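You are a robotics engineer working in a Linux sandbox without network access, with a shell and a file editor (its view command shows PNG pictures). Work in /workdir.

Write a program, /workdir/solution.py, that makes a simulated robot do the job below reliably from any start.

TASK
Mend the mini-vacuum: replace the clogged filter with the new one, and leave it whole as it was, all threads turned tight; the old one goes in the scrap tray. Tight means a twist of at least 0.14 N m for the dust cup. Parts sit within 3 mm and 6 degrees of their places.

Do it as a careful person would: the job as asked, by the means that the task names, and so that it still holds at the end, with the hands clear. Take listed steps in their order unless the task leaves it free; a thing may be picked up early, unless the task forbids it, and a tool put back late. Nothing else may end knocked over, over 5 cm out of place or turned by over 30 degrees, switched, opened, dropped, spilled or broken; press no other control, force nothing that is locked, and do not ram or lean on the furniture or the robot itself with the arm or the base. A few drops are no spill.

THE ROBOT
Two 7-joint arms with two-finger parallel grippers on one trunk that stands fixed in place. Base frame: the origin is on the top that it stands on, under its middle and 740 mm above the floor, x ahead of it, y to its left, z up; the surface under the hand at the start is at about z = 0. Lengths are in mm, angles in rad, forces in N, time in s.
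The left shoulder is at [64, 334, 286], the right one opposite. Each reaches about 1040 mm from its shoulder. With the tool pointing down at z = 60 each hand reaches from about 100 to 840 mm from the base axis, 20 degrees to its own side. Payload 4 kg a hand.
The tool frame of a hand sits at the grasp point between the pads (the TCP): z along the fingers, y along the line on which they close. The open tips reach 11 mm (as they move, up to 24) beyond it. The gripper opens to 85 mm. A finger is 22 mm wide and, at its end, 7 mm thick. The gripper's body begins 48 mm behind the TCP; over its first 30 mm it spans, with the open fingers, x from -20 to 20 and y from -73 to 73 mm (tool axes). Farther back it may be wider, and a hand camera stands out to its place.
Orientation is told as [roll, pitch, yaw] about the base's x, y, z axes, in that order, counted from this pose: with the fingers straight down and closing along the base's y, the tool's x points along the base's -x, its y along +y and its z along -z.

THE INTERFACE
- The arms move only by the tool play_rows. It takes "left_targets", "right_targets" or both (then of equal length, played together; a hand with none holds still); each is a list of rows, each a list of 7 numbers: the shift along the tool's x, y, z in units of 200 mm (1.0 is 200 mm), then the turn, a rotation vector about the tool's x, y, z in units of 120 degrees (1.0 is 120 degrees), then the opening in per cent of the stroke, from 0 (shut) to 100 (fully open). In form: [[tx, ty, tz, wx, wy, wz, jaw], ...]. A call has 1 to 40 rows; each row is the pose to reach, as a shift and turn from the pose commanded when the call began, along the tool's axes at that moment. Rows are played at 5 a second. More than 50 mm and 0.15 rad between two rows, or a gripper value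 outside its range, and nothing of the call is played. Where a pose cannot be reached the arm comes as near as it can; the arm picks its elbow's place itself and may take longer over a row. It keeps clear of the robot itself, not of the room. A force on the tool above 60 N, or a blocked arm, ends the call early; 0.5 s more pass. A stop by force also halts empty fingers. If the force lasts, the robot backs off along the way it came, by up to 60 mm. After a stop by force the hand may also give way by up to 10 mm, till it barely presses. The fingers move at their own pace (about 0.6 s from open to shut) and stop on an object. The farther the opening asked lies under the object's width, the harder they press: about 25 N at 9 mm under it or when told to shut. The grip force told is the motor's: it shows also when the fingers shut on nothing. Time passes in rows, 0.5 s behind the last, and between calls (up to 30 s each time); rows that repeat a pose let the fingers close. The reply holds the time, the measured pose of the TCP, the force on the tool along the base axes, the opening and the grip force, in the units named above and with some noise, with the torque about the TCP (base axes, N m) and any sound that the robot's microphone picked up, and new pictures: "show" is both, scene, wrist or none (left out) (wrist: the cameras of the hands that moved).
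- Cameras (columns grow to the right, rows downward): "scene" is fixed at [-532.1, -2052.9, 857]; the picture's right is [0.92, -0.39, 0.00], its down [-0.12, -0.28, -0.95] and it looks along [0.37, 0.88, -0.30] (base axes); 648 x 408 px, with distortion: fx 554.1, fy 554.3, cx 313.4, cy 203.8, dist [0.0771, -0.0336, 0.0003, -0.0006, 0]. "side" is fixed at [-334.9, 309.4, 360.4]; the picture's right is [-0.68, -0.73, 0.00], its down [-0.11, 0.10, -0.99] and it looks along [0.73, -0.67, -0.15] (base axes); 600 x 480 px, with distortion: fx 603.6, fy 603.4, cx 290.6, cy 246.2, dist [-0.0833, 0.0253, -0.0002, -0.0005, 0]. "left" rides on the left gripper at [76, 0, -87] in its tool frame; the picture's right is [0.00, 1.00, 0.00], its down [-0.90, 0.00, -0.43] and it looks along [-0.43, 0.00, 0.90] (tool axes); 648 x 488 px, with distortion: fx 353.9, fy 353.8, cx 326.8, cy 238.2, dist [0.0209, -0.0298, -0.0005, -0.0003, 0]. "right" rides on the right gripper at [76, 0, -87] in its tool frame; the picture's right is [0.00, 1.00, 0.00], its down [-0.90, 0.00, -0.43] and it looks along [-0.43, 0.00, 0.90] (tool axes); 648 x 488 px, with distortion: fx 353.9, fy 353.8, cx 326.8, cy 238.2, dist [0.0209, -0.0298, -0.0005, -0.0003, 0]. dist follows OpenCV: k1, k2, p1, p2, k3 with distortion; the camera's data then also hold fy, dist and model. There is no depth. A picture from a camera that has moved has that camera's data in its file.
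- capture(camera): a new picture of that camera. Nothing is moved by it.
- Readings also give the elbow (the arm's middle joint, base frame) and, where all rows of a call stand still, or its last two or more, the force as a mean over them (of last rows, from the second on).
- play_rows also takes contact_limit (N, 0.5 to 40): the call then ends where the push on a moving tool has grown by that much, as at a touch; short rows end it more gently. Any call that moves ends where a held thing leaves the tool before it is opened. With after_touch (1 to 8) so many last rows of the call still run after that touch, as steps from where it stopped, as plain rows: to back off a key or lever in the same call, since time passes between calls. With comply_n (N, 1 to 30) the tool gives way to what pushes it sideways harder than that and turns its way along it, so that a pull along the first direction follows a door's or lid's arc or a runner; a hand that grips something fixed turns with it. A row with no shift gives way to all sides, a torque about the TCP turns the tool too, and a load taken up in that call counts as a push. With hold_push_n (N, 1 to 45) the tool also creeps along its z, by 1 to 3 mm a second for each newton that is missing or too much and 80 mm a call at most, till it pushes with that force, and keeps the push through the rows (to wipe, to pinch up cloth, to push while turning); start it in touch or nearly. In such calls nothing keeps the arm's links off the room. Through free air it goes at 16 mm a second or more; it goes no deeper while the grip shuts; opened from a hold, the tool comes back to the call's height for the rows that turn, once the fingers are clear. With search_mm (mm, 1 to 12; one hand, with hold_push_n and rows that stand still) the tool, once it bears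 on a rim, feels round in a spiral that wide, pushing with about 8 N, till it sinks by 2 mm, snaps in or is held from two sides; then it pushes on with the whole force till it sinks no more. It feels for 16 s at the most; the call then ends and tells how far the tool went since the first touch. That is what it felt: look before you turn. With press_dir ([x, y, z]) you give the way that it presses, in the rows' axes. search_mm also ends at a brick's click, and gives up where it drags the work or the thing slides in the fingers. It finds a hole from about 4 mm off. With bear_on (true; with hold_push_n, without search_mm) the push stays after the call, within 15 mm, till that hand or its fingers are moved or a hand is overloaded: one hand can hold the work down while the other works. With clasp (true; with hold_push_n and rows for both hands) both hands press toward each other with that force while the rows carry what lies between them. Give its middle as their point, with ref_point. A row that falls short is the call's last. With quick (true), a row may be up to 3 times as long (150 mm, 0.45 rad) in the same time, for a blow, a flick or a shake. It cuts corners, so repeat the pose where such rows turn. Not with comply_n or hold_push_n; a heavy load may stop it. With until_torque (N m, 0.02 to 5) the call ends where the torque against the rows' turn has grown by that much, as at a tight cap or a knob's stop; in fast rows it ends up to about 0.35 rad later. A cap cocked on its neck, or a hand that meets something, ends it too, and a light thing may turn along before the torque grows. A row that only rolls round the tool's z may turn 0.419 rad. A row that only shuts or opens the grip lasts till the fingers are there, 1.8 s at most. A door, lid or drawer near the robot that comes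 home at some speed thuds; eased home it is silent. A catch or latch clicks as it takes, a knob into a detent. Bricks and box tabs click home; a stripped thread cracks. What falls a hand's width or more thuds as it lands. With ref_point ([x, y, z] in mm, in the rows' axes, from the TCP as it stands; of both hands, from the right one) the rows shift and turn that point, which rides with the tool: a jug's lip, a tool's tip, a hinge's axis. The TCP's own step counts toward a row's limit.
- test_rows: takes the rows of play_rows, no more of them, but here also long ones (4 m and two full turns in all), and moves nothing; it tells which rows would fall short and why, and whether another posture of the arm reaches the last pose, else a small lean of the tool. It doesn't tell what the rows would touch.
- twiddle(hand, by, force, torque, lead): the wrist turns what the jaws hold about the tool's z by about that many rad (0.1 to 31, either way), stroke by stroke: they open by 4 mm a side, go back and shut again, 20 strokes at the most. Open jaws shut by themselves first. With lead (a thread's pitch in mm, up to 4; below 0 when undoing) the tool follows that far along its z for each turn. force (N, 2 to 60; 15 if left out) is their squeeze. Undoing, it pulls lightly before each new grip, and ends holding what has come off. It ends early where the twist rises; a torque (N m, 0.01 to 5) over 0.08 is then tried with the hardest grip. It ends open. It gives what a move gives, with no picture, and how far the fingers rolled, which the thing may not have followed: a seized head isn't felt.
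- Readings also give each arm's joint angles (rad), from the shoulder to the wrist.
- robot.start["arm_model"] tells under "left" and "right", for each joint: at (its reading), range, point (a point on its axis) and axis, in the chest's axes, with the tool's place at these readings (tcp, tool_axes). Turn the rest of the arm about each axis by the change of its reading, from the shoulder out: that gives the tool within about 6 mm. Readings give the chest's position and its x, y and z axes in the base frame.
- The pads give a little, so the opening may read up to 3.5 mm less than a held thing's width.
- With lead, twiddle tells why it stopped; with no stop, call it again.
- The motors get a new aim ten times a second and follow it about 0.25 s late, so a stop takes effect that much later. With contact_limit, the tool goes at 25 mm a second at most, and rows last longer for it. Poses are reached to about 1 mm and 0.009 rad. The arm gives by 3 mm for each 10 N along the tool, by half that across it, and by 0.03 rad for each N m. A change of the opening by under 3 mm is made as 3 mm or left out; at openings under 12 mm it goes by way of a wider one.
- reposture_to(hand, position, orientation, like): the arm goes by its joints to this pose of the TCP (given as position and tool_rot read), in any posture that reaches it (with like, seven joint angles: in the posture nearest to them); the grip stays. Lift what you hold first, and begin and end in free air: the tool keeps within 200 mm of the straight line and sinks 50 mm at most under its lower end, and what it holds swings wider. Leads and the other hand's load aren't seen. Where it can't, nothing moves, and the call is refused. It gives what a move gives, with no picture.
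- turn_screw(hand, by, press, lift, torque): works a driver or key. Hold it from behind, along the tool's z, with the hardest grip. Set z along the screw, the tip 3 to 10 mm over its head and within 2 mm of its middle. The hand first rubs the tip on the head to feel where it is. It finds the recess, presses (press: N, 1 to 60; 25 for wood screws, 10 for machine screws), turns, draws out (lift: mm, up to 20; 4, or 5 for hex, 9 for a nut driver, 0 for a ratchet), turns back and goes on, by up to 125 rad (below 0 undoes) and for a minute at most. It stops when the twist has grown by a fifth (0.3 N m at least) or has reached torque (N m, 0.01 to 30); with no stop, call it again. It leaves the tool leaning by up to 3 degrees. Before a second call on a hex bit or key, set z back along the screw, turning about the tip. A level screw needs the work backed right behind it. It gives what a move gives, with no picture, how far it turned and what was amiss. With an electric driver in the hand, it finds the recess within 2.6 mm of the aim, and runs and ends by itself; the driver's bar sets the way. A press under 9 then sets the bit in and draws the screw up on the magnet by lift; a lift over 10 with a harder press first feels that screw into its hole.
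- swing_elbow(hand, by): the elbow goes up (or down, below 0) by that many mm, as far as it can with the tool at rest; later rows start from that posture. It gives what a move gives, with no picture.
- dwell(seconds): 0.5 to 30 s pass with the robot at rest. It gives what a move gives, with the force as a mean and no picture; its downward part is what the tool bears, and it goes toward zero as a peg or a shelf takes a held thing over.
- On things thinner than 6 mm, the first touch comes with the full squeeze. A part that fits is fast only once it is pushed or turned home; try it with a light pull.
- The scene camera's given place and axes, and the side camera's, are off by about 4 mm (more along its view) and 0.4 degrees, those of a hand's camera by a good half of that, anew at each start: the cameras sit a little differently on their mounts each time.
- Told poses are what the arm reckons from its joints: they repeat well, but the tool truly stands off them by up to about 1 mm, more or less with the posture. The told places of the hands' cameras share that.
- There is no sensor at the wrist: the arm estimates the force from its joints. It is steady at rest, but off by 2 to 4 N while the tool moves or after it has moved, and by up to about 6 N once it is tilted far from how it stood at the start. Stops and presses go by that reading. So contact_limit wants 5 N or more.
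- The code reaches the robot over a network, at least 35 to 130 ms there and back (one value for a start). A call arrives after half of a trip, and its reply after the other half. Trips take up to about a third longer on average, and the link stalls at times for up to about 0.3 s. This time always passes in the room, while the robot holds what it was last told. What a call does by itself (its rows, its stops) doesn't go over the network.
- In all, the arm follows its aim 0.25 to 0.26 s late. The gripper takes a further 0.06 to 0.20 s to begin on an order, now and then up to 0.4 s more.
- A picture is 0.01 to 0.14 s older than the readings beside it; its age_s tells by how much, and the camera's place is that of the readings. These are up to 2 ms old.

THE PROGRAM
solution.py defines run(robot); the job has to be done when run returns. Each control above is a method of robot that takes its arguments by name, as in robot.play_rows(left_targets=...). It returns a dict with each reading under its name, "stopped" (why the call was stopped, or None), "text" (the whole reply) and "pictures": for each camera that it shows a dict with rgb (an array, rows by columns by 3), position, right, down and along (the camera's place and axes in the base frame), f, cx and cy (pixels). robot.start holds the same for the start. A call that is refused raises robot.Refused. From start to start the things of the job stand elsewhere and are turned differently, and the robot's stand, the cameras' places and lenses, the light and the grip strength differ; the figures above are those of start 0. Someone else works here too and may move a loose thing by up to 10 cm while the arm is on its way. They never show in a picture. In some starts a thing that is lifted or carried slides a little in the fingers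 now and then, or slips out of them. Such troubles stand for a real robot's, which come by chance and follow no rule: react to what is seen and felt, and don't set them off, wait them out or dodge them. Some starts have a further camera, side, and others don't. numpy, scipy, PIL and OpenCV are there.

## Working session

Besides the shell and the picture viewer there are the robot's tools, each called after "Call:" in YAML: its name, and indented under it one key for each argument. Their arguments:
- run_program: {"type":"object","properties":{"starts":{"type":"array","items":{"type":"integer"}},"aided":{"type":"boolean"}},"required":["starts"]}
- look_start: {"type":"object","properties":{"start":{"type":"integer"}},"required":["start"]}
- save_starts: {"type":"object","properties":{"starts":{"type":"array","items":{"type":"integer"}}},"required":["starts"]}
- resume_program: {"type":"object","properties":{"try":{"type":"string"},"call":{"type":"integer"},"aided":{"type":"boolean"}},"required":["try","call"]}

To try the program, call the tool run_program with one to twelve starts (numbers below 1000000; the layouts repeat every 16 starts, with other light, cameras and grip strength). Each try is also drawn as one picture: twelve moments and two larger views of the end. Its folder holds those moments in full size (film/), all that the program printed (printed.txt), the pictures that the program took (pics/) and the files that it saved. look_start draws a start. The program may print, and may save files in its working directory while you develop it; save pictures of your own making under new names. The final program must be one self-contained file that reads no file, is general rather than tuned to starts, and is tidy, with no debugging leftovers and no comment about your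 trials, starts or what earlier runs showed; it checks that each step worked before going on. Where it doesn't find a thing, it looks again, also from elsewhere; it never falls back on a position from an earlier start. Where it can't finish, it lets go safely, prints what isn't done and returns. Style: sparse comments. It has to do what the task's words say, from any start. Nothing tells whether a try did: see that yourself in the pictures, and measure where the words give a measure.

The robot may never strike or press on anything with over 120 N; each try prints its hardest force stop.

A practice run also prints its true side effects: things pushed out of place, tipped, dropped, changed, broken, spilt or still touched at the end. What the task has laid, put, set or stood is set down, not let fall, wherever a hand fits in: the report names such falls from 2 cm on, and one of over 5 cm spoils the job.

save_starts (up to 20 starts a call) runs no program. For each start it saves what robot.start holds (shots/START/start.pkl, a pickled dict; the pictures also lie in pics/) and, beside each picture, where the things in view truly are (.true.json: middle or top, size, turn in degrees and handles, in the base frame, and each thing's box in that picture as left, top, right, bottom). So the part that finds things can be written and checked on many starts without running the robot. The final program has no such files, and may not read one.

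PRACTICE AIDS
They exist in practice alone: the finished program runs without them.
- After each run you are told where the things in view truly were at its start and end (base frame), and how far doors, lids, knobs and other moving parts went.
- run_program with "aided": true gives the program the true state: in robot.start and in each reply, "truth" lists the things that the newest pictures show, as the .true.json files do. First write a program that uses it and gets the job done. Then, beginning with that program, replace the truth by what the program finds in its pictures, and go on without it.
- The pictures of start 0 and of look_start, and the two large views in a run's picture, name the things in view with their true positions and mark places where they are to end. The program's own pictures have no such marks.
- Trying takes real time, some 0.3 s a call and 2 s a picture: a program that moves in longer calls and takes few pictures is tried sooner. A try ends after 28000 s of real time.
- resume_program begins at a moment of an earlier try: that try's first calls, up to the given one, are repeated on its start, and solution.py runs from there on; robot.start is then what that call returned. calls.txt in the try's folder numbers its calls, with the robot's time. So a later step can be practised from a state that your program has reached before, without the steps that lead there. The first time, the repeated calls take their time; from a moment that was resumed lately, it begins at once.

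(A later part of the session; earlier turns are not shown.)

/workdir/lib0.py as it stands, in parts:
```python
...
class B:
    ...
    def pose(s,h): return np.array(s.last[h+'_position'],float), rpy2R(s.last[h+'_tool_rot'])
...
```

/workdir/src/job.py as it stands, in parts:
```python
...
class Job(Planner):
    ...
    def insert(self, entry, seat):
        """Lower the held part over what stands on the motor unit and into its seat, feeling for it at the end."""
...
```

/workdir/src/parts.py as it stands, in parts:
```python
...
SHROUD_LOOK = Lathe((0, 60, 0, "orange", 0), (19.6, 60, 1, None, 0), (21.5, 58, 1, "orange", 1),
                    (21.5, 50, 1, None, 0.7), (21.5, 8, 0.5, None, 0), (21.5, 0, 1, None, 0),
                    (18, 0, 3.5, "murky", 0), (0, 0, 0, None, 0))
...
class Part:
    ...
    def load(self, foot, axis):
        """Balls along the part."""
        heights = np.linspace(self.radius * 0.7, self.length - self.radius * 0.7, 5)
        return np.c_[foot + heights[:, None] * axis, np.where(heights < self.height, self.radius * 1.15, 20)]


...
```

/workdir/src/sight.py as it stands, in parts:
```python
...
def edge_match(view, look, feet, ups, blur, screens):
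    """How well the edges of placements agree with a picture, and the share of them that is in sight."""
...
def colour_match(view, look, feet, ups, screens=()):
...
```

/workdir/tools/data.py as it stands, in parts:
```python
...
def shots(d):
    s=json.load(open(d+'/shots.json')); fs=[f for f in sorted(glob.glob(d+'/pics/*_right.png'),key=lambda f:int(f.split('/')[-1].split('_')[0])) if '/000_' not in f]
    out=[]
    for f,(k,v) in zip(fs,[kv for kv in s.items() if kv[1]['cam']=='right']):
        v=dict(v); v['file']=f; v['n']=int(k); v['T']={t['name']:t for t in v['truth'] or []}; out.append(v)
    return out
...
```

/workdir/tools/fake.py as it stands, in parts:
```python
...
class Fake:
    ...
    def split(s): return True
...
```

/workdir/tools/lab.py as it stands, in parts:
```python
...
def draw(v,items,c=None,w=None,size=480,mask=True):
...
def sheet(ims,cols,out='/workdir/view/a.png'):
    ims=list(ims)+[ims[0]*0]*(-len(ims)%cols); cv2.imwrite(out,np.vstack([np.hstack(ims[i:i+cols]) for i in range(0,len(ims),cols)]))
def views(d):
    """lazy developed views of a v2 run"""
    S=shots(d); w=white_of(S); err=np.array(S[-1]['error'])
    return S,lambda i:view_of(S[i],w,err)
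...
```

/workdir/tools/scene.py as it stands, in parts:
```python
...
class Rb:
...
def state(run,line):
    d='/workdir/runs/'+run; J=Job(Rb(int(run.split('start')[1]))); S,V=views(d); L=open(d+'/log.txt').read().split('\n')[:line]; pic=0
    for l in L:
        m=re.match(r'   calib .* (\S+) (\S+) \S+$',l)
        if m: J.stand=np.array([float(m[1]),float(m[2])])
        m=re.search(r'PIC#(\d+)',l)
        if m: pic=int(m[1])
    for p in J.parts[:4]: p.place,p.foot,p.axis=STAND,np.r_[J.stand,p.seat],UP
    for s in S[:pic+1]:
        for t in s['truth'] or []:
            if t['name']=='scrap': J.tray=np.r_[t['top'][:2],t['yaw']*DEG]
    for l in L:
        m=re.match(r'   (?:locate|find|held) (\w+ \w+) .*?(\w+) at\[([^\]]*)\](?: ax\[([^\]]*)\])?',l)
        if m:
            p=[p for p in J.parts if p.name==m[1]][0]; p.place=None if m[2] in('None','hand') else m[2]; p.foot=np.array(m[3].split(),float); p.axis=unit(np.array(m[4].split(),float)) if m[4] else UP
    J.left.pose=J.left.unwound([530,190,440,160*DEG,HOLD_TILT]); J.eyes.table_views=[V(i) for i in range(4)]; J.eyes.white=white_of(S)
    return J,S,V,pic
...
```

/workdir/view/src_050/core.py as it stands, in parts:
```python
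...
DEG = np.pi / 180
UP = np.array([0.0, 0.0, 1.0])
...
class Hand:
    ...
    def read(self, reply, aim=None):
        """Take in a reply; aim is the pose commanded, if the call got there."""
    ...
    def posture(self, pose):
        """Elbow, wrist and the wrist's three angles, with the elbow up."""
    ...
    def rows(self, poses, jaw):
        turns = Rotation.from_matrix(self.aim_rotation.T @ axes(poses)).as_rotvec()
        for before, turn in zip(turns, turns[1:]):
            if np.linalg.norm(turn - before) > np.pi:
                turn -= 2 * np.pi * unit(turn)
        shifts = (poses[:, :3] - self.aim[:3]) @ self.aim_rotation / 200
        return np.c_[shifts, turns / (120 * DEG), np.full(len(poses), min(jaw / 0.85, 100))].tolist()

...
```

Call:
run_program:
  starts: [519,522,523,524,525,526,527,528]
  aided: true

```text
start 519: the program ran to its end; ended at 494 s after 261 calls; force stops 0; side effects: none; picture: runs/051_start519/film.png
truly, at the start (base frame, mm): vacuum motor unit middle [280.0, -300.0, 69.0], turned -90.0 degrees; new filter middle [140.0, -341.0, 30.0], turned -48.0 degrees; dust cup middle [280.0, -300.0, 168.0], turned -90.0 degrees; crevice nozzle middle [280.0, -300.0, 227.0], turned -90.0 degrees; scrap top [269.0, -428.0, 4.0], turned 15.0 degrees; blue spray head middle [360.0, -91.0, 56.0], turned -90.0 degrees; green spray head middle [435.0, -91.0, 56.0], turned -90.0 degrees; yellow spray head middle [285.0, -91.0, 56.0], turned -90.0 degrees; peg board middle [360.0, -95.0, 26.0], turned -90.0 degrees; dosing cup middle [205.0, -105.0, 28.0], turned -90.0 degrees; green screw collar middle [205.0, -30.0, 18.0], turned -90.0 degrees; yellow screw collar middle [205.0, 40.0, 18.0], turned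 -90.0 degrees; scrap tray middle [269.0, -428.0, 15.0], turned 15.0 degrees; vacuum leaflet middle [609.0, -313.0, 133.0], turned -90.0 degrees; mophead leaflet middle [389.0, -760.0, 133.0], turned -90.0 degrees; blue screw collar middle [205.0, 110.0, 18.0], turned -90.0 degrees
truly, at the end (base frame, mm): vacuum motor unit middle [280.0, -300.0, 69.0], turned -90.0 degrees; new filter middle [280.0, -300.0, 140.0], turned -27.0 degrees; foam sleeve middle [279.0, -300.0, 140.0], turned -100.0 degrees; mesh shroud middle [392.0, -340.0, 30.0], turned 32.0 degrees; dust cup middle [402.0, -416.0, 50.0], turned 4.0 degrees; crevice nozzle middle [402.0, -416.0, 109.0], turned 4.0 degrees; clogged filter middle [270.0, -427.0, 34.0], turned -150.0 degrees; scrap top [269.0, -428.0, 4.0], turned 15.0 degrees; vacuum leaflet middle [609.0, -313.0, 133.0], turned -90.0 degrees; scrap tray middle [269.0, -428.0, 15.0], turned 15.0 degrees; blue spray head middle [360.0, -91.0, 56.0], turned -90.0 degrees; green spray head middle [435.0, -91.0, 56.0], turned -90.0 degrees; yellow spray head middle [285.0, -91.0, 56.0], turned -90.0 degrees; sprayer leaflet middle [619.0, 150.0, 133.0], turned -90.0 degrees; peg board middle [360.0, -95.0, 26.0], turned -90.0 degrees; dosing cup middle [205.0, -105.0, 28.0], turned -90.0 degrees
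calls 261 sim 494 real 749 cpu 112  INJECTED drop at row 4 of 16 travel<go_above | the mesh shroud is not where it was. | the mesh shroud is not where it was. | the mesh shroud is not where it was. | the mesh shroud is not where it was. | Stopped, because the mesh shroud is not where it was.

start 522: the program ran to its end; ended at 501 s after 272 calls; force stops 0; side effects: none; picture: runs/051_start522/film.png
truly, at the start (base frame, mm): vacuum motor unit middle [330.0, -300.0, 69.0], turned -90.0 degrees; new filter middle [332.0, -404.0, 30.0], turned 163.0 degrees; dust cup middle [330.0, -300.0, 168.0], turned -90.0 degrees; crevice nozzle middle [330.0, -300.0, 227.0], turned -90.0 degrees; scrap top [184.0, -433.0, 4.0], turned -106.0 degrees; green spray head middle [485.0, -91.0, 56.0], turned -90.0 degrees; blue spray head middle [410.0, -91.0, 56.0], turned -90.0 degrees; yellow spray head middle [335.0, -91.0, 56.0], turned -90.0 degrees; swivel post middle [220.0, -550.0, 28.0], turned 0.0 degrees; mophead leaflet middle [439.0, -760.0, 133.0], turned -90.0 degrees; scrap tray middle [184.0, -433.0, 15.0], turned -106.0 degrees; peg board middle [410.0, -95.0, 26.0], turned -90.0 degrees; sprayer leaflet middle [669.0, 150.0, 133.0], turned -90.0 degrees; cloth gripper middle [140.0, -550.0, 8.0], turned -90.0 degrees; green screw collar middle [255.0, -30.0, 18.0], turned -90.0 degrees; vacuum leaflet middle [649.0, -312.0, 133.0], turned -96.0 degrees
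truly, at the end (base frame, mm): vacuum motor unit middle [330.0, -300.0, 69.0], turned -90.0 degrees; new filter middle [330.0, -301.0, 140.0], turned -135.0 degrees; dust cup middle [330.0, -300.0, 168.0], turned -89.0 degrees; crevice nozzle middle [330.0, -300.0, 227.0], turned -89.0 degrees; clogged filter middle [182.0, -432.0, 34.0], turned -132.0 degrees; scrap top [184.0, -433.0, 4.0], turned -106.0 degrees; yellow spray head middle [335.0, -91.0, 56.0], turned -90.0 degrees; blue spray head middle [410.0, -91.0, 56.0], turned -90.0 degrees; sprayer leaflet middle [669.0, 150.0, 133.0], turned -90.0 degrees; dosing cup middle [253.0, -97.0, 28.0], turned -96.0 degrees; green spray head middle [485.0, -91.0, 56.0], turned -90.0 degrees; green screw collar middle [255.0, -30.0, 18.0], turned -90.0 degrees; peg board middle [410.0, -95.0, 26.0], turned -90.0 degrees; yellow bottle middle [500.0, 360.0, 61.0], turned -90.0 degrees; scrap tray middle [184.0, -433.0, 15.0], turned -106.0 degrees; green bottle middle [420.0, 360.0, 61.0], turned -90.0 degrees
calls 272 sim 501 real 836 cpu 52  INJECTED drop at row 13 of 16 travel<go_above | the mesh shroud slipped out of the fingers. | Done:

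start 523: the program ran to its end; ended at 559 s after 299 calls; force stops 0; side effects: none; picture: runs/051_start523/film.png
truly, at the start (base frame, mm): vacuum motor unit middle [330.0, -250.0, 69.0], turned -90.0 degrees; new filter middle [172.0, -246.0, 30.0], turned 139.0 degrees; dust cup middle [330.0, -250.0, 168.0], turned -90.0 degrees; crevice nozzle middle [330.0, -250.0, 227.0], turned -90.0 degrees; scrap top [283.0, -381.0, 4.0], turned -100.0 degrees; green spray head middle [485.0, -41.0, 56.0], turned -90.0 degrees; blue spray head middle [410.0, -41.0, 56.0], turned -90.0 degrees; yellow spray head middle [335.0, -41.0, 56.0], turned -90.0 degrees; peg board middle [410.0, -45.0, 26.0], turned -90.0 degrees; vacuum leaflet middle [641.0, -251.0, 133.0], turned -93.0 degrees; swivel post middle [220.0, -500.0, 28.0], turned 0.0 degrees; scrap tray middle [283.0, -381.0, 15.0], turned -100.0 degrees; dosing cup middle [255.0, -55.0, 28.0], turned -90.0 degrees; green screw collar middle [255.0, 20.0, 18.0], turned -90.0 degrees; cloth gripper middle [140.0, -500.0, 8.0], turned -90.0 degrees; mophead leaflet middle [439.0, -710.0, 133.0], turned -90.0 degrees
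truly, at the end (base frame, mm): vacuum motor unit middle [330.0, -249.0, 69.0], turned -92.0 degrees; new filter middle [330.0, -249.0, 140.0], turned 115.0 degrees; dust cup middle [330.0, -249.0, 168.0], turned -92.0 degrees; crevice nozzle middle [330.0, -249.0, 227.0], turned -92.0 degrees; clogged filter middle [282.0, -380.0, 34.0], turned -120.0 degrees; scrap top [283.0, -381.0, 4.0], turned -100.0 degrees; yellow spray head middle [335.0, -41.0, 56.0], turned -90.0 degrees; sprayer leaflet middle [669.0, 200.0, 133.0], turned -90.0 degrees; blue spray head middle [410.0, -41.0, 56.0], turned -90.0 degrees; dosing cup middle [255.0, -55.0, 28.0], turned -90.0 degrees; scrap tray middle [283.0, -381.0, 15.0], turned -100.0 degrees; green spray head middle [485.0, -41.0, 56.0], turned -90.0 degrees; green screw collar middle [255.0, 20.0, 18.0], turned -90.0 degrees; peg board middle [410.0, -45.0, 26.0], turned -90.0 degrees; yellow bottle middle [500.0, 410.0, 61.0], turned -90.0 degrees
calls 299 sim 559 real 903 cpu 79  the foam sleeve slipped out of the fingers. | INJECTED drop at row 9 of 14 travel<go_above | the mesh shroud slipped out of the fingers. | there is no clear way for the right hand. | Done:

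start 524: the program ran to its end; ended at 391 s after 226 calls; force stops 0; side effects: none; picture: runs/051_start524/film.png
truly, at the start (base frame, mm): vacuum motor unit middle [330.0, -200.0, 69.0], turned -90.0 degrees; new filter middle [189.0, -360.0, 30.0], turned -156.0 degrees; dust cup middle [330.0, -200.0, 168.0], turned -90.0 degrees; crevice nozzle middle [330.0, -200.0, 227.0], turned -90.0 degrees; scrap top [299.0, -335.0, 4.0], turned -98.0 degrees; green spray head middle [485.0, 9.0, 56.0], turned -90.0 degrees; blue spray head middle [410.0, 9.0, 56.0], turned -90.0 degrees; yellow spray head middle [335.0, 9.0, 56.0], turned -90.0 degrees; mophead leaflet middle [439.0, -660.0, 133.0], turned -90.0 degrees; peg board middle [410.0, 5.0, 26.0], turned -90.0 degrees; vacuum leaflet middle [654.0, -199.0, 133.0], turned -87.0 degrees; swivel post middle [220.0, -450.0, 28.0], turned 0.0 degrees; dosing cup middle [255.0, -5.0, 28.0], turned -90.0 degrees; scrap tray middle [299.0, -335.0, 15.0], turned -98.0 degrees; green screw collar middle [255.0, 70.0, 18.0], turned -90.0 degrees; light switch rocker middle [785.0, -650.0, 453.0], turned to 7.0 degrees (shut -7.0, open 7.0)
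truly, at the end (base frame, mm): vacuum motor unit middle [330.0, -200.0, 69.0], turned -90.0 degrees; new filter middle [331.0, -200.0, 140.0], turned -122.0 degrees; foam sleeve middle [332.0, -200.0, 140.0], turned -108.0 degrees; mesh shroud middle [493.0, -85.0, 21.0], turned 82.0 degrees; dust cup middle [453.0, -329.0, 50.0], turned 22.0 degrees; crevice nozzle middle [453.0, -329.0, 109.0], turned 22.0 degrees; clogged filter middle [315.0, -336.0, 34.0], turned -120.0 degrees; scrap top [299.0, -335.0, 4.0], turned -98.0 degrees; yellow spray head middle [335.0, 9.0, 56.0], turned -90.0 degrees; blue spray head middle [410.0, 9.0, 56.0], turned -90.0 degrees; green spray head middle [485.0, 9.0, 56.0], turned -90.0 degrees; dosing cup middle [255.0, -5.0, 28.0], turned -90.0 degrees; sprayer leaflet middle [669.0, 250.0, 133.0], turned -90.0 degrees; peg board middle [410.0, 5.0, 26.0], turned -90.0 degrees; green screw collar middle [255.0, 70.0, 18.0], turned -90.0 degrees; scrap tray middle [299.0, -335.0, 15.0], turned -98.0 degrees
truly, parts that move: light switch rocker turns from -7 (shut) to 7 (open) degrees: 7 at the start, 7 to 7 on the way, 7 at the end
calls 226 sim 391 real 644 cpu 96  INJECTED drop at row 7 of 14 travel<go_above | the hand cannot get at the mesh shroud. | the hand cannot get at the mesh shroud. | the hand cannot get at the mesh shroud. | the hand cannot get at the mesh shroud. | Stopped, because the hand cannot get at the mesh shroud.

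start 525: the program ran to its end; ended at 690 s after 337 calls; force stops 0; side effects: none; picture: runs/051_start525/film.png
truly, at the start (base frame, mm): vacuum motor unit middle [280.0, -250.0, 69.0], turned -90.0 degrees; new filter middle [340.0, -195.0, 30.0], turned -22.0 degrees; dust cup middle [280.0, -250.0, 168.0], turned -90.0 degrees; crevice nozzle middle [280.0, -250.0, 227.0], turned -90.0 degrees; scrap top [411.0, -343.0, 4.0], turned -88.0 degrees; blue spray head middle [360.0, -41.0, 56.0], turned -90.0 degrees; green spray head middle [435.0, -41.0, 56.0], turned -90.0 degrees; yellow spray head middle [285.0, -41.0, 56.0], turned -90.0 degrees; swivel post middle [170.0, -500.0, 28.0], turned 0.0 degrees; peg board middle [360.0, -45.0, 26.0], turned -90.0 degrees; mophead leaflet middle [389.0, -710.0, 133.0], turned -90.0 degrees; scrap tray middle [411.0, -343.0, 15.0], turned -88.0 degrees
truly, at the end (base frame, mm): vacuum motor unit middle [280.0, -250.0, 69.0], turned -90.0 degrees; new filter middle [280.0, -251.0, 140.0], turned 56.0 degrees; foam sleeve middle [280.0, -250.0, 140.0], turned -87.0 degrees; mesh shroud middle [255.0, -580.0, 21.0], turned -172.0 degrees; dust cup middle [179.0, -392.0, 50.0], turned 68.0 degrees; crevice nozzle middle [179.0, -392.0, 109.0], turned 68.0 degrees; clogged filter middle [433.0, -351.0, 34.0], turned -90.0 degrees; scrap top [433.0, -354.0, 4.0], turned -99.0 degrees; sprayer leaflet middle [619.0, 200.0, 133.0], turned -90.0 degrees; dosing cup middle [205.0, -55.0, 28.0], turned -90.0 degrees; yellow spray head middle [285.0, -41.0, 56.0], turned -90.0 degrees; green spray head middle [435.0, -41.0, 56.0], turned -90.0 degrees
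calls 337 sim 689 real 965 cpu 212  the fingers met something beside the new filter. | the mesh shroud is not where it was. | INJECTED drop at row 18 of 22 travel<go_above | the mesh shroud slipped out of the fingers. | Stopped, because the mesh shroud is not to be seen.

start 526: the program ran to its end; ended at 397 s after 231 calls; force stops 0; side effects: none; picture: runs/051_start526/film.png
truly, at the start (base frame, mm): vacuum motor unit middle [230.0, -200.0, 69.0], turned -90.0 degrees; new filter middle [102.0, -176.0, 30.0], turned -139.0 degrees; dust cup middle [230.0, -200.0, 168.0], turned -90.0 degrees; crevice nozzle middle [230.0, -200.0, 227.0], turned -90.0 degrees; scrap top [254.0, -326.0, 4.0], turned 166.0 degrees; green spray head middle [385.0, 9.0, 56.0], turned -90.0 degrees; blue spray head middle [310.0, 9.0, 56.0], turned -90.0 degrees; yellow spray head middle [235.0, 9.0, 56.0], turned -90.0 degrees; light switch rocker middle [685.0, -650.0, 453.0], turned to 7.0 degrees (shut -7.0, open 7.0); mophead leaflet middle [339.0, -660.0, 133.0], turned -90.0 degrees; vacuum leaflet middle [558.0, -307.0, 133.0], turned -93.0 degrees; peg board middle [310.0, 5.0, 26.0], turned -90.0 degrees
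truly, at the end (base frame, mm): vacuum motor unit middle [230.0, -200.0, 69.0], turned -90.0 degrees; new filter middle [229.0, -199.0, 140.0], turned 180.0 degrees; foam sleeve middle [229.0, -199.0, 140.0], turned -74.0 degrees; mesh shroud middle [342.0, 28.0, 33.0], turned 174.0 degrees; dust cup middle [367.0, -355.0, 50.0], turned 27.0 degrees; crevice nozzle middle [367.0, -355.0, 109.0], turned 27.0 degrees; clogged filter middle [255.0, -325.0, 34.0], turned -78.0 degrees; scrap top [254.0, -326.0, 4.0], turned 166.0 degrees; sprayer leaflet middle [569.0, 250.0, 133.0], turned -90.0 degrees; yellow spray head middle [235.0, 9.0, 56.0], turned -90.0 degrees; dosing cup middle [155.0, -5.0, 28.0], turned -90.0 degrees; scrap tray middle [254.0, -326.0, 15.0], turned 166.0 degrees; green spray head middle [386.0, 9.0, 56.0], turned -88.0 degrees; swivel post middle [120.0, -450.0, 28.0], turned 0.0 degrees; cloth gripper middle [40.0, -450.0, 8.0], turned -90.0 degrees; blue spray head middle [310.0, 9.0, 56.0], turned -90.0 degrees
truly, parts that move: light switch rocker turns from -7 (shut) to 7 (open) degrees: 7 at the start, 7 to 7 on the way, 7 at the end
calls 231 sim 397 real 658 cpu 72  INJECTED drop at row 9 of 14 travel<go_above | the mesh shroud slipped out of the fingers. | Stopped, because the mesh shroud is not to be seen.

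start 527: the program ran to its end; ended at 577 s after 309 calls; force stops 0; side effects: none; picture: runs/051_start527/film.png
truly, at the start (base frame, mm): vacuum motor unit middle [280.0, -200.0, 69.0], turned -90.0 degrees; new filter middle [159.0, -286.0, 30.0], turned 150.0 degrees; dust cup middle [280.0, -200.0, 168.0], turned -90.0 degrees; crevice nozzle middle [280.0, -200.0, 227.0], turned -90.0 degrees; scrap top [376.0, -353.0, 4.0], turned -67.0 degrees; mophead leaflet middle [389.0, -660.0, 133.0], turned -90.0 degrees; blue spray head middle [360.0, 9.0, 56.0], turned -90.0 degrees; green spray head middle [435.0, 9.0, 56.0], turned -90.0 degrees; yellow spray head middle [285.0, 9.0, 56.0], turned -90.0 degrees; scrap tray middle [376.0, -353.0, 15.0], turned -67.0 degrees; swivel post middle [170.0, -450.0, 28.0], turned 0.0 degrees; peg board middle [360.0, 5.0, 26.0], turned -90.0 degrees; dosing cup middle [205.0, -5.0, 28.0], turned -90.0 degrees; vacuum leaflet middle [608.0, -228.0, 133.0], turned -90.0 degrees
truly, at the end (base frame, mm): vacuum motor unit middle [280.0, -200.0, 69.0], turned -94.0 degrees; new filter middle [280.0, -200.0, 140.0], turned -176.0 degrees; dust cup middle [280.0, -200.0, 168.0], turned -88.0 degrees; crevice nozzle middle [280.0, -200.0, 227.0], turned -88.0 degrees; clogged filter middle [375.0, -354.0, 34.0], turned -120.0 degrees; scrap top [376.0, -353.0, 4.0], turned -67.0 degrees; yellow spray head middle [284.0, 9.0, 56.0], turned -90.0 degrees; sprayer leaflet middle [619.0, 250.0, 133.0], turned -90.0 degrees; dosing cup middle [205.0, -5.0, 28.0], turned -90.0 degrees; blue spray head middle [359.0, 9.0, 56.0], turned -90.0 degrees; green spray head middle [435.0, 9.0, 56.0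], turned -86.0 degrees; green screw collar middle [205.0, 70.0, 18.0], turned -90.0 degrees; peg board middle [359.0, 5.0, 26.0], turned -90.0 degrees; scrap tray middle [376.0, -353.0, 15.0], turned -67.0 degrees
calls 309 sim 577 real 917 cpu 67  INJECTED drop at row 4 of 14 travel<go_above | the mesh shroud slipped out of the fingers. | the mesh shroud is not where it was. | Done:

start 528: the program ran to its end; ended at 534 s after 281 calls; force stops 0; side effects: none; picture: runs/051_start528/film.png
truly, at the start (base frame, mm): vacuum motor unit middle [230.0, -200.0, 69.0], turned -90.0 degrees; new filter middle [144.0, -363.0, 30.0], turned -21.0 degrees; dust cup middle [230.0, -200.0, 168.0], turned -90.0 degrees; crevice nozzle middle [230.0, -200.0, 227.0], turned -90.0 degrees; scrap top [274.0, -344.0, 4.0], turned -104.0 degrees; mophead leaflet middle [339.0, -660.0, 133.0], turned -90.0 degrees; green spray head middle [385.0, 9.0, 56.0], turned -90.0 degrees; blue spray head middle [310.0, 9.0, 56.0], turned -90.0 degrees; light switch rocker middle [685.0, -650.0, 453.0], turned to 7.0 degrees (shut -7.0, open 7.0); vacuum leaflet middle [563.0, -239.0, 133.0], turned -90.0 degrees; yellow spray head middle [235.0, 9.0, 56.0], turned -90.0 degrees; scrap tray middle [274.0, -344.0, 15.0], turned -104.0 degrees; peg board middle [310.0, 5.0, 26.0], turned -90.0 degrees; sprayer leaflet middle [569.0, 250.0, 133.0], turned -90.0 degrees
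truly, at the end (base frame, mm): vacuum motor unit middle [230.0, -200.0, 69.0], turned -90.0 degrees; new filter middle [230.0, -201.0, 140.0], turned 32.0 degrees; foam sleeve middle [230.0, -201.0, 140.0], turned -112.0 degrees; mesh shroud middle [180.0, -284.0, 30.0], turned -152.0 degrees; dust cup middle [366.0, -244.0, 50.0], turned -66.0 degrees; crevice nozzle middle [366.0, -244.0, 109.0], turned -66.0 degrees; clogged filter middle [276.0, -343.0, 34.0], turned -131.0 degrees; scrap top [274.0, -344.0, 4.0], turned -104.0 degrees; scrap tray middle [274.0, -344.0, 15.0], turned -104.0 degrees; sprayer leaflet middle [569.0, 250.0, 133.0], turned -90.0 degrees; cloth gripper middle [40.0, -450.0, 8.0], turned -90.0 degrees; yellow spray head middle [235.0, 9.0, 56.0], turned -90.0 degrees; dosing cup middle [155.0, -5.0, 28.0], turned -90.0 degrees; blue spray head middle [310.0, 9.0, 56.0], turned -90.0 degrees; cloth gripper middle [-35.0, -450.0, 8.0], turned -90.0 degrees; green spray head middle [385.0, 9.0, 56.0], turned -90.0 degrees
truly, parts that move: light switch rocker turns from -7 (shut) to 7 (open) degrees: 7 at the start, 7 to 7 on the way, 7 at the end
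calls 281 sim 534 real 761 cpu 109  INJECTED drop at row 12 of 14 travel<go_above | the mesh shroud is not where it was. | the mesh shroud is not where it was. | the mesh shroud is not where it was. | the mesh shroud is not where it was. | Stopped, because the mesh shroud is not where it was.
```

```bash
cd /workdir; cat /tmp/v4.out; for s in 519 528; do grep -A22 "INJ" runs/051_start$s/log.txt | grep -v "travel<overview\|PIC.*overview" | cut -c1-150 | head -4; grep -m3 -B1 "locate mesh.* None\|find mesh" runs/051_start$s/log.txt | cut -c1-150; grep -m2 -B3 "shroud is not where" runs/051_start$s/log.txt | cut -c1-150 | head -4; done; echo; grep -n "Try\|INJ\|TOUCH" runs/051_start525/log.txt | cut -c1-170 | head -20
```

```text
v4: 128 of 0
INJECTED drop at row 4 of 16 travel<go_above
166 t278 R  travel<go_above p[403.5 -216.5 246.2] r[0.00 -0.00 -1.99] F[-0.2 -0.5 -1.6] o0.0 ff32.7 q7 0.9
Trying again: the mesh shroud slipped out of the fingers.
   search 39015 0.79 270.7 -426.9 0.0 | 0.97 0.25 0.00
   search 30000 0.00 False
   find mesh shroud True table at[393.4 -338.7 60.0] ax[0.00 0.00 -1.00] err[1.4 1.3 0.0] t180
--
183 PIC#46 approach<grasp 
   locate mesh shroud 0.37 None at[394.2 -337.6 60.0] ax[0.00 0.00 -1.00] err[2.2 2.4 0.0] t180
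--
   search 30000 0.00 False
   find mesh shroud True table at[393.1 -339.1 60.0] ax[0.00 0.00 -1.00] err[1.1 0.9 0.0] t180
182 t317 R  approach<grasp p[398.6 -329.6 84.4] r[-0.00 -0.88 -2.10] F[-1.5 -1.2 0.2] o60.8 ff0.0 q7 0.5
183 PIC#46 approach<grasp 
   locate mesh shroud 0.37 None at[394.2 -337.6 60.0] ax[0.00 0.00 -1.00] err[2.2 2.4 0.0] t180
Trying again: the mesh shroud is not where it was.
INJECTED drop at row 12 of 14 travel<go_above
186 t323 R  travel<go_above p[199.5 -222.1 269.7] r[0.01 0.00 -2.52] F[4.1 1.0 -0.2] o0.0 ff30.3 q7 0.1
Trying again: the mesh shroud slipped out of the fingers.
   search 39015 0.86 273.1 -343.1 0.0 | 0.25 0.97 0.00
   search 30000 0.00 False
   find mesh shroud True table at[180.0 -284.2 0.0] err[0.0 -0.2 0.0] t0
--
203 PIC#52 approach<grasp 
   locate mesh shroud 0.35 None at[179.9 -284.6 0.0] err[-0.1 -0.6 0.0] t0
--
   search 30000 0.00 False
   find mesh shroud True table at[180.2 -284.2 0.0] err[0.2 -0.2 0.0] t0
202 t361 R  approach<grasp p[180.5 -284.3 84.0] r[-0.00 -0.70 2.19] F[2.5 0.3 1.2] o61.2 ff0.1 q7 -0.2
203 PIC#52 approach<grasp 
   locate mesh shroud 0.35 None at[179.9 -284.6 0.0] err[-0.1 -0.6 0.0] t0
Trying again: the mesh shroud is not where it was.

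48:Trying again: the dust cup slipped out of the fingers.
88:79 t188 R  lower<put p[319.5 -435.6 42.6] r[0.00 -0.00 1.57] F[0.5 2.0 0.1] o42.3 ff38.0 q7 -1.6 stopped in row 10 (right hand): TOUCH
110:97 t219 R  lower<put p[108.9 -151.4 36.9] r[-0.00 -0.34 -1.89] F[-0.6 1.2 1.0] o34.5 ff37.4 q7 -0.8 stopped in row 9 (right hand): TOUCH
134:118 t252 R  lower<put p[434.3 -351.2 54.4] r[0.00 -0.01 -2.83] F[0.7 1.5 -0.7] o26.1 ff37.5 q7 0.4 stopped in row 10 (right hand): TOUCH
156:136 t305 R  lower<put p[186.2 -389.2 54.1] r[0.00 -0.89 -2.83] F[-4.9 3.0 0.0] o55.7 ff37.9 q7 -0.8 stopped in row 10 (right hand): TOUCH
180:157 t355 R  lower<put p[407.1 -174.9 27.4] r[0.00 -0.00 2.20] F[0.7 2.0 0.7] o25.2 ff37.5 q7 -1.0 stopped in row 9 (right hand): TOUCH
193:Trying again: the fingers met something beside the new filter.
232:198 t462 R  lower<put p[135.0 -242.9 49.0] r[0.01 -0.87 -2.52] F[-2.4 2.5 0.1] o25.5 ff37.8 q7 0.0 hardest press of base, trunk or arm so far: 65 N stops so far: 1 st
256:217 t488 R  insert<fit_on p[280.2 -250.1 160.1] r[0.01 -0.69 -2.78] F[-3.0 1.1 -0.7] o25.2 ff37.9 q7 0.1 hardest press of base, trunk or arm so far: 65 N stops so far
300:Trying again: the mesh shroud is not where it was.
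331:INJECTED drop at row 18 of 22 travel<go_above
333:Trying again: the mesh shroud slipped out of the fingers.
```

```bash
cd /workdir && sed -n '44,49p;58,68p' runs/051_start525/log.txt | cut -c1-175 | head -20; echo ...; sed -n '138,146p;160,194p' runs/051_start525/log.txt | grep -v "^   lower\|let_go\|rise<" | cut -c1-215 | head -40; head -c 600 /tmp/d_v4.txt
```

```text
45 t103 R  rise<unscrew p[279.7 -250.8 288.3] r[0.00 -0.00 -0.55] F[0.1 2.1 -0.6] o55.1 ff37.7 q7 2.3
46 PIC#9 watch_held<unscrew dust cup [280, -250, 252] y140 t0
   held dust cup 0.61 0.61 0.61 0.57 in[0.3 0.2 85.7] slant-0.5 hand at[279.8 -250.5 202.6] err[-0.7 -0.3 0.6] t0
48 t109 R  travel<go_above p[309.2 -380.7 320.5] r[-0.00 0.00 2.72] F[1.8 2.9 -0.7] o38.9 ff0.0 q7 -0.2 heard: thud stopped in row 26 (right hand): the held thing left the too
Trying again: the dust cup slipped out of the fingers.
49 t110 L  grip<release_motor p[282.4 -243.4 103.8] r[-0.01 1.36 1.21] F[0.9 -0.6 -0.6] o85.3 ff0.0 q7 -0.1
63 t131 R  travel<overview p[237.6 -253.8 379.7] r[0.00 0.00 -0.79] F[1.5 2.3 -0.8] o85.3 ff0.1 q7 2.1
64 PIC#13 overview<rounds 
   search 39015 0.90 433.2 -351.8 0.0 | 0.16 0.99 0.00
   locate new filter 0.15 None at[339.8 -194.8 0.0] err[29.8 -41.8 17.0] t90
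   search 12854 0.39 526.5 -289.0 0.0 | 0.00 0.00 1.00
   search 12854 0.33 523.1 -288.6 60.0 | 0.00 0.00 -1.00
   search 100248 0.64 330.3 -174.4 13.0 | -0.71 0.70 0.00
   search 30000 0.24 261.6 -252.8 117.1 | 0.81 -0.53 0.25
   find new filter True table at[330.3 -174.4 13.0] ax[-0.71 0.70 0.00] err[-1.1 -0.3 0.0] t90
   search 12395 0.41 521.4 -400.9 0.0 | 0.00 0.00 1.00
   search 12395 0.30 530.1 -405.9 131.0 | 0.00 0.00 -1.00
...
121 PIC#28 put<advance clogged filter [433, -351, 34] y-90 t0
   locate clogged filter 0.83 tray at[433.3 -351.7 4.0] err[0.3 -0.7 0.0] t0
123 t281 R  travel<go_above p[376.8 -235.2 120.9] r[0.00 0.70 1.28] F[0.5 1.6 0.2] o74.5 ff0.1 q7 -2.2
124 PIC#29 approach<grasp 
   locate dust cup 0.72 table at[363.4 -289.8 28.0] ax[0.28 0.96 0.00] err[-0.4 -2.8 0.0] t90
125 t284 R  approach<grasp p[379.3 -236.3 78.0] r[0.00 0.70 1.28] F[0.0 1.2 1.0] o74.5 ff0.1 q7 -2.2
126 PIC#30 approach<grasp 
   locate dust cup 0.69 table at[363.4 -289.8 28.0] ax[0.28 0.96 0.00] err[-0.6 -2.8 0.0] t90
127 t286 R  approach<grasp p[379.4 -236.1 35.2] r[0.00 0.70 1.28] F[1.3 0.8 -1.5] o74.5 ff0.0 q7 -2.2
139 PIC#33 put<advance dust cup [179, -392, 50] y68 t0
   locate dust cup 0.77 table at[174.1 -392.8 0.0] err[-4.9 -0.8 0.0] t0
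141 t322 R  travel<unwind p[289.5 -249.7 380.4] r[0.00 0.00 -2.81] F[0.4 2.8 -0.6] o44.7 ff0.1 q7 -0.6
142 t326 R reposture_to reposture<unwind p[289.8 -249.4 380.0] r[0.00 -0.00 -2.81] F[1.2 1.3 -0.1] o44.7 ff0.1 q7 0.0
144 t330 R  travel<go_above p[302.5 -146.9 112.1] r[0.00 -0.00 -1.10] F[0.0 3.1 -0.8] o44.7 ff0.1 q7 1.3
145 PIC#34 approach<grasp 
   locate new filter 0.69 table at[330.7 -173.5 13.0] ax[-0.71 0.71 0.00] err[-0.5 0.7 0.0] t90
146 t333 R  approach<grasp p[303.5 -145.3 68.9] r[0.00 -0.00 -1.10] F[-0.4 2.7 -1.1] o44.7 ff0.0 q7 1.2
147 PIC#35 approach<grasp 
   locate new filter 0.64 table at[330.9 -173.2 13.0] ax[-0.71 0.71 0.00] err[-0.4 0.9 0.0] t90
148 t336 R  approach<grasp p[303.8 -145.5 27.0] r[0.00 -0.00 -1.10] F[1.0 2.0 -0.2] o44.7 ff0.1 q7 1.2
149 t337 R  grip<grasp p[303.8 -145.5 27.2] r[0.00 -0.00 -1.10] F[1.1 2.2 0.0] o25.5 ff37.4 q7 1.2
150 t338 R  comes_free<lift p[304.1 -145.4 42.3] r[0.01 -0.00 -1.10] F[0.4 1.6 -0.6] o25.5 ff37.2 q7 1.2
152 PIC#36 watch_held<lift new filter [308, -153, 98] y27 t90
   held new filter 0.67 0.68 0.50 0.68 in[-38.1 0.2 15.5] slant-90.0 hand at[321.9 -179.5 97.3] ax[-0.46 0.89 -0.00] err[0.2 0.2 -0.8] t90
154 t348 R  travel<go_above p[407.3 -175.0 112.5] r[0.00 -0.00 2.20] F[0.9 1.2 -0.1] o25.2 ff37.7 q7 -1.1
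155 PIC#37 watch_held<put new filter [402, -168, 98] y-144 t90
   held new filter 0.54 0.54 0.43 0.53 in[-38.1 0.4 15.6] slant-90.2 hand at[384.5 -144.3 97.1] ax[0.59 -0.81 -0.01] err[0.2 -0.6 -1.2] t90
156 t352 R  lower<put p[407.6 -174.4 41.2] r[0.00 -0.00 2.20] F[1.1 1.8 0.3] o25.2 ff37.1 q7 -1.0
157 t355 R  lower<put p[407.1 -174.9 27.4] r[0.00 -0.00 2.20] F[0.7 2.0 0.7] o25.2 ff37.5 q7 -1.0 stopped in row 9 (right hand): TOUCH
160 PIC#38 put<advance new filter [402, -168, 13] y-144 t90
   locate new filter 0.65 table at[384.6 -144.5 13.0] ax[0.59 -0.81 -0.00] err[0.3 -0.6 -0.0] t90
162 t371 R  travel<go_above p[408.5 -176.6 112.3] r[0.01 0.87 -0.93] F[-4.3 -0.1 -1.2] o44.1 ff0.0 q7 1.4
163 PIC#39 approach<grasp 
   locate new filter 0.88 table at[384.0 -143.9 13.0] ax[0.60 -0.80 -0.00] err[-0.1 0.1 -0.0] t90
164 t374 R  approach<grasp p[408.6 -175.5 71.4] r[0.01 0.86 -0.93] F[-4.3 1.2 -3.0] o44.1 ff0.1 q7 1.4 the right forearm leant on something, up to 21 N
165 PIC#40 approach<grasp 
   locate new filter 0.82 table at[384.6 -143.0 13.0] ax[0.58 -0.81 -0.00] err[-0.0 0.6 -0.0] t90
166 t377 R  approach<grasp p[415.9 -177.6 60.3] r[0.03 0.84 -0.92] F[-4.5 1.5 -3.6] o44.1 ff0.0 q7 1.5 the right forearm leant on something, up to 66 N hardest press of base, trunk or arm so far: 65 N stops so far: 
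Trying again: the fingers met something beside the new filter.
167 t378 R  grip<recover p[416.2 -177.4 60.1] r[0.01 0.84 -0.94] F[-4.0 1.5 -3.7] o44.1 ff0.0 q7 1.5 hardest press of base, trunk or arm so far: 65 N stops so far: 1
0 2 0 0s dus || FAIL TypeError("bench() missing 1 required positional argument: 'depth'")Traceback (most recent call last):
  File "/workdir/tools/fake.py", line 112, in go
    try: J['job'].mend()
         ~~~~~~~~~~~~~^^
  File "sol", line 1677, in mend
  File "sol", line 1564, in arrange
  File "sol", line 1523, in set_aside
  File "sol", line 1500, in put
  File "sol", line 1144, in go_above
  File "sol", lin
0 3 0 0s mes || FAIL TypeError("bench() missing 1 required positional argument: 'depth'")Traceback (most recent call last):
  File "/workdir/tools/fake.py", line 112, in go
    try: J
```

```bash
cd /workdir && cat > /tmp/gate.py <<'E'
import sys; sys.path.insert(0,'/workdir/tools')
from scene import *
ims=[]
for run,i,f,a in (('051_start519',46,[392,-340,60],-UP),('051_start528',52,[180,-284.2,0],UP)):
    S,V=views('/workdir/runs/'+run); f=np.array(f,float)
    for k in (i-1,i):
        v=V(k); ims.append(draw(v,[(SHROUD_LOOK,f,a)],f+30*a,130 if k==i else 130,320))
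        print(run,k,S[k]['who'],'edge %.2f share %.2f'%tuple(x[0] for x in edge_match(v,SHROUD_LOOK,f[None],a[None],0,())),'colour %.2f'%colour_match(v,SHROUD_LOOK,f[None],a[None])[0])
sheet(ims,4)
E
python3 /tmp/gate.py 2>&1 | tail -5
```

```text
051_start519 45 approach<grasp edge 0.20 share 0.97 colour 0.56
051_start519 46 approach<grasp edge 0.25 share 1.00 colour 0.51
051_start528 51 approach<grasp edge 0.58 share 1.00 colour 0.41
051_start528 52 approach<grasp edge 0.49 share 1.00 colour 0.23
```

View /workdir/view/a.png

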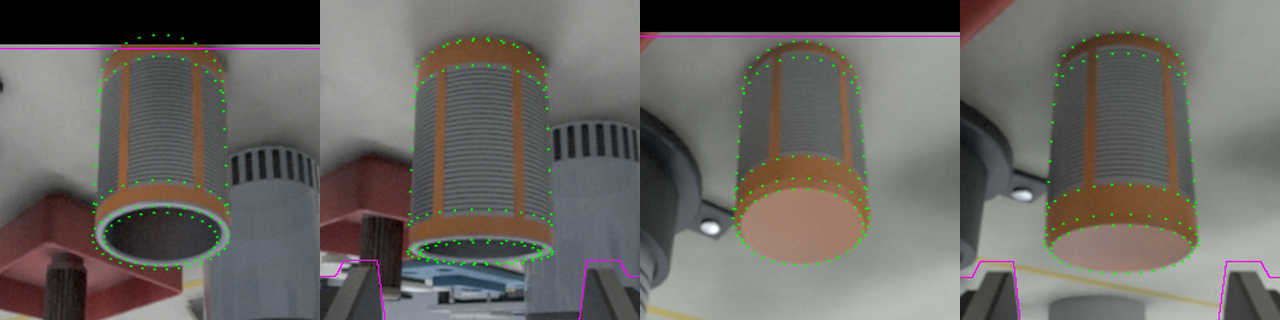

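```bash
cd /workdir; python3 - <<'E'
import sys; sys.path.insert(0,'/workdir/tools')
from scene import *
J,S,V,pic=state('051_start525',190)
for k in (38,39,40,41):
    r=S[k]['reply']; print(k,r['right_position'],r['right_tool_rot'],'elbow',r['right_elbow'],r['right_joint angles'])
    J.right.read(r); e,w,sw,b,ro=J.right.posture(J.right.pose); print('    model elbow',e,'wrist',w,'swivel %.2f bend %.2f'%(sw,b))
print({t['name']:(t['centre'],t['size'],t['yaw']) for s in S for t in s['truth'] or [] if 'leaflet' in t['name']})
E
grep -l "leant on" runs/0[345]*/log.txt | head; ls runs/051_start525/film; grep -n "bench" tools/fake.py
```

```text
38 [406.8, -173.9, 114.1] [-0.002, -0.002, 2.201] elbow [209.0, -219.1, 663.9] [0.67, 0.45, 0.34, 2.019, -0.23, 0.705, -1.127]
    model elbow [ 225.08 -255.96  666.06] wrist [ 407.16 -174.4   423.6 ] swivel 0.00 bend 0.69
39 [408.5, -176.6, 112.3] [0.012, 0.869, -0.929] elbow [362.0, -621.9, 316.1] [-0.742, 1.513, -1.541, 1.681, 0.665, 1.311, 1.403]
    model elbow [ 369.74 -353.58  570.05] wrist [ 548.26 -367.23  312.1 ] swivel 0.63 bend 1.32
40 [408.6, -175.5, 71.4] [0.007, 0.862, -0.934] elbow [364.0, -620.9, 291.0] [-0.737, 1.573, -1.489, 1.686, 0.728, 1.274, 1.428]
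    model elbow [ 391.   -353.84  544.95] wrist [ 547.31 -365.15  272.86] swivel 0.64 bend 1.25
41 [299.9, -269.9, 379.2] [0.004, 0.0, 1.152] elbow [-7.8, -329.1, 701.1] [-0.091, -0.157, -0.264, 1.761, -0.042, 1.536, -2.157]
    model elbow [  -4.46 -346.02  701.62] wrist [ 299.9 -269.9  688.7] swivel 0.00 bend 1.53
{'sprayer leaflet': ([619.0, 200.0, 133.0], [420.0, 193.0, 265.0], -90.0), 'vacuum leaflet': ([597.0, -267.0, 133.0], [420.0, 193.0, 265.0], -89.0), 'mophead leaflet': ([387.0, -710.0, 133.0], [420.0, 193.0, 265.0], -90.0)}
runs/045_start246/log.txt
runs/051_start525/log.txt
runs/051_start527/log.txt
00_0s.png
01_23s.png
02_54s.png
03_82s.png
04_117s.png
05_171s.png
06_217s.png
07_290s.png
08_371s.png
09_459s.png
10_570s.png
11_690s.png
28:        sol=G['bench'](s.V)+G['trunk']()+[G['cylinder'](np.array([60,-330.,0]),50,300),G['tray_solid'](s.T,True)]+[G['cylinder'](f,DIM[k][0],DIM[k][1],a) for k,(f,a) in s.things.items() if k!=n]
```

```bash
cd /workdir && sed -i "s/G\['bench'\](s.V)/G['bench'](s.V,215)/" tools/fake.py; grep -h "leant on" runs/051_start527/log.txt runs/045_start246/log.txt | cut -c1-200 | head -5; cat > /tmp/elb.py <<'E'
import sys,glob; sys.path.insert(0,'/workdir/tools')
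from scene import *
J=Job(Rb(0)); rows=[]
for d in sorted(glob.glob('/workdir/runs/0[345]*_start*')):
    if int(d.split('/')[-1][:3])<41 or not os.path.exists(d+'/shots.json'): continue
    S=json.load(open(d+'/shots.json')); bad='Trying' in open(d+'/log.txt').read()
    for k,s in S.items():
        r=s['reply']
        if not r: continue
        J.right.read(r); e,w,sw,b,ro=J.right.posture(J.right.pose); E=np.array(r['right_elbow'])
        rows.append((d[-12:],k,s['who'],np.linalg.norm(E-e),E[2],e[2],J.right.pose[4]/DEG,sw,b,r['right_joint angles'],bad))
dev=np.array([r[3] for r in rows]); print(len(rows),'dev pct',np.percentile(dev,[50,90,99,99.9]),'lowest',np.sort([r[4] for r in rows])[:12])
seen=set()
for r in sorted(rows,key=lambda r:-r[3]):
    if r[0] in seen or r[3]<170: continue
    seen.add(r[0]); print(r[0],r[1],r[2][:14],'dev %.0f z %.0f/%.0f tilt %.0f sw %.2f bend %.2f'%r[3:9],np.round(r[9],1),r[10])
E
python3 /tmp/elb.py 2>&1 | head -24
```

```text
194 t344 R  lower<put p[208.0 -294.0 48.6] r[0.00 -1.01 2.20] F[-2.0 -0.1 -0.2] o42.0 ff26.4 q7 -0.1 the right wrist leant on something, up to 5 N
195 t346 R  lower<put p[207.4 -293.6 36.7] r[0.00 -1.01 2.20] F[-1.2 -3.0 1.6] o42.0 ff26.4 q7 -0.0 the right wrist leant on something, up to 7 N stopped in row 8 (right hand): TOUCH
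196 t348 R  grip<let_go p[207.5 -293.7 36.7] r[0.00 -1.01 2.20] F[-1.0 -3.3 0.4] o61.2 ff0.1 q7 -0.0 the right wrist leant on something, up to 5 N
197 t350 R  rise<let_go p[207.1 -294.5 120.5] r[0.00 -1.01 2.20] F[-1.7 -2.3 -1.5] o61.2 ff0.1 q7 -0.1 the right wrist leant on something, up to 5 N
327 t616 R  approach<grasp p[473.5 -178.9 29.5] r[0.00 0.86 -0.95] F[0.3 0.3 0.4] o53.2 ff0.0 q7 1.8 the right forearm leant on something, up to 15 N
4937 dev pct [ 14.44  63.17 201.63 341.66] lowest [291.  316.1 369.2 396.8 397.1 399.  407.9 425.9 428.  435.1 435.9 450.2]
046_start407 276 overview<round dev 456 z 569/639 tilt 0 sw 0.00 bend 1.73 [-2.4 -0.8 -0.3  2.  -0.2  2.  -0. ] True
047_start430 325 approach<grasp dev 391 z 548/702 tilt -0 sw 0.00 bend 1.10 [ 2.6 -0.9  0.9  2.2  0.7  1.6  1.3] True
051_start525 165 approach<grasp dev 369 z 291/545 tilt -49 sw 0.64 bend 1.25 [-0.7  1.6 -1.5  1.7  0.7  1.3  1.4] True
046_start400 165 overview<round dev 313 z 608/701 tilt 0 sw 0.00 bend 1.53 [-0.   0.7 -2.2  1.8  0.6  1.8  1. ] True
051_start526 204 overview<round dev 298 z 610/706 tilt -0 sw 0.00 bend 1.52 [ 0.1  0.7 -2.1  1.7  0.6  1.8  1.1] True
046_start411 47 watch_held<put dev 297 z 542/680 tilt -0 sw 0.00 bend 0.88 [-2.4 -0.9 -1.6  1.9 -0.9  1.4  0.8] True
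048_start442 46 watch_held<put dev 296 z 533/673 tilt -1 sw 0.00 bend 0.88 [-2.6 -0.9 -1.6  1.8 -1.   1.4  0.9] True
048_start436 243 put<advance dev 287 z 509/639 tilt -52 sw 1.55 bend 0.88 [-0.9  1.  -1.2  2.3 -1.1 -0.1  2.4] True
043_start254 24 survey<mend dev 265 z 632/699 tilt 0 sw 0.00 bend 1.24 [-1.  -0.6 -0.9  2.1 -0.5  1.5 -1.8] True
045_start246 326 approach<grasp dev 263 z 369/513 tilt -50 sw 0.63 bend 1.37 [-0.6  1.4 -1.2  1.4  0.4  1.3  1.8] True
047_start416 117 overview<round dev 239 z 633/664 tilt -0 sw 0.00 bend 1.65 [ 2.5 -0.6  0.4  2.   0.2  1.7  1. ] True
051_start522 195 put<advance dev 230 z 510/594 tilt -56 sw 1.39 bend 0.97 [ 0.2  1.   1.   2.4 -1.7  1.7  3. ] True
051_start528 265 overview<round dev 223 z 635/660 tilt -0 sw 0.00 bend 1.67 [-1.  -0.6 -0.4  1.9 -0.2  1.7 -1.3] True
047_start421 183 put<advance dev 221 z 563/640 tilt -50 sw 1.54 bend 0.85 [ 0.4  0.9 -1.   2.4  1.7  1.6 -2.9] True
045_start308 119 fit_on<advance dev 220 z 649/691 tilt -17 sw 0.01 bend 0.76 [-0.8 -0.5 -0.8  2.3 -0.6  1.   0.9] True
045_start270 261 put<set_aside dev 220 z 591/667 tilt -20 sw 0.37 bend 0.89 [-1.8 -0.7 -1.9  2.  -0.4  0.9 -1.5] True
051_start519 259 approach<grasp dev 214 z 461/547 tilt 50 sw 0.47 bend 1.36 [ 3.  -1.2  2.2  1.7  1.   1.8 -0.2] True
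045_start253 163 fit_on<advance dev 201 z 656/690 tilt -13 sw 0.02 bend 0.85 [-0.9 -0.5 -0.7  2.3 -0.5  1.   0.7] True
046_start403 27 survey<mend dev 190 z 665/698 tilt -0 sw 0.00 bend 1.25 [-0.8 -0.4 -0.9  2.1 -0.3  1.4 -2. ] True
045_start266 327 watch_held<lif dev 183 z 491/561 tilt -40 sw 0.39 bend 1.43 [ 0.8  1.   1.   1.5 -0.2  1.4 -2.1] True
048_start434 27 survey<mend dev 183 z 667/699 tilt 0 sw 0.00 bend 1.24 [-0.7 -0.4 -0.9  2.1 -0.3  1.4 -2. ] True
051_start527 216 approach<grasp dev 179 z 532/583 tilt 50 sw 0.63 bend 0.77 [ 1.1  1.  -0.7  2.5  0.9  1.2 -0.6] True
048_start441 211 approach<grasp dev 176 z 630/677 tilt 30 sw 0.55 bend 0.80 [-0.7 -0.6 -2.1  2.4 -0.1  0.7  1.3] True
```

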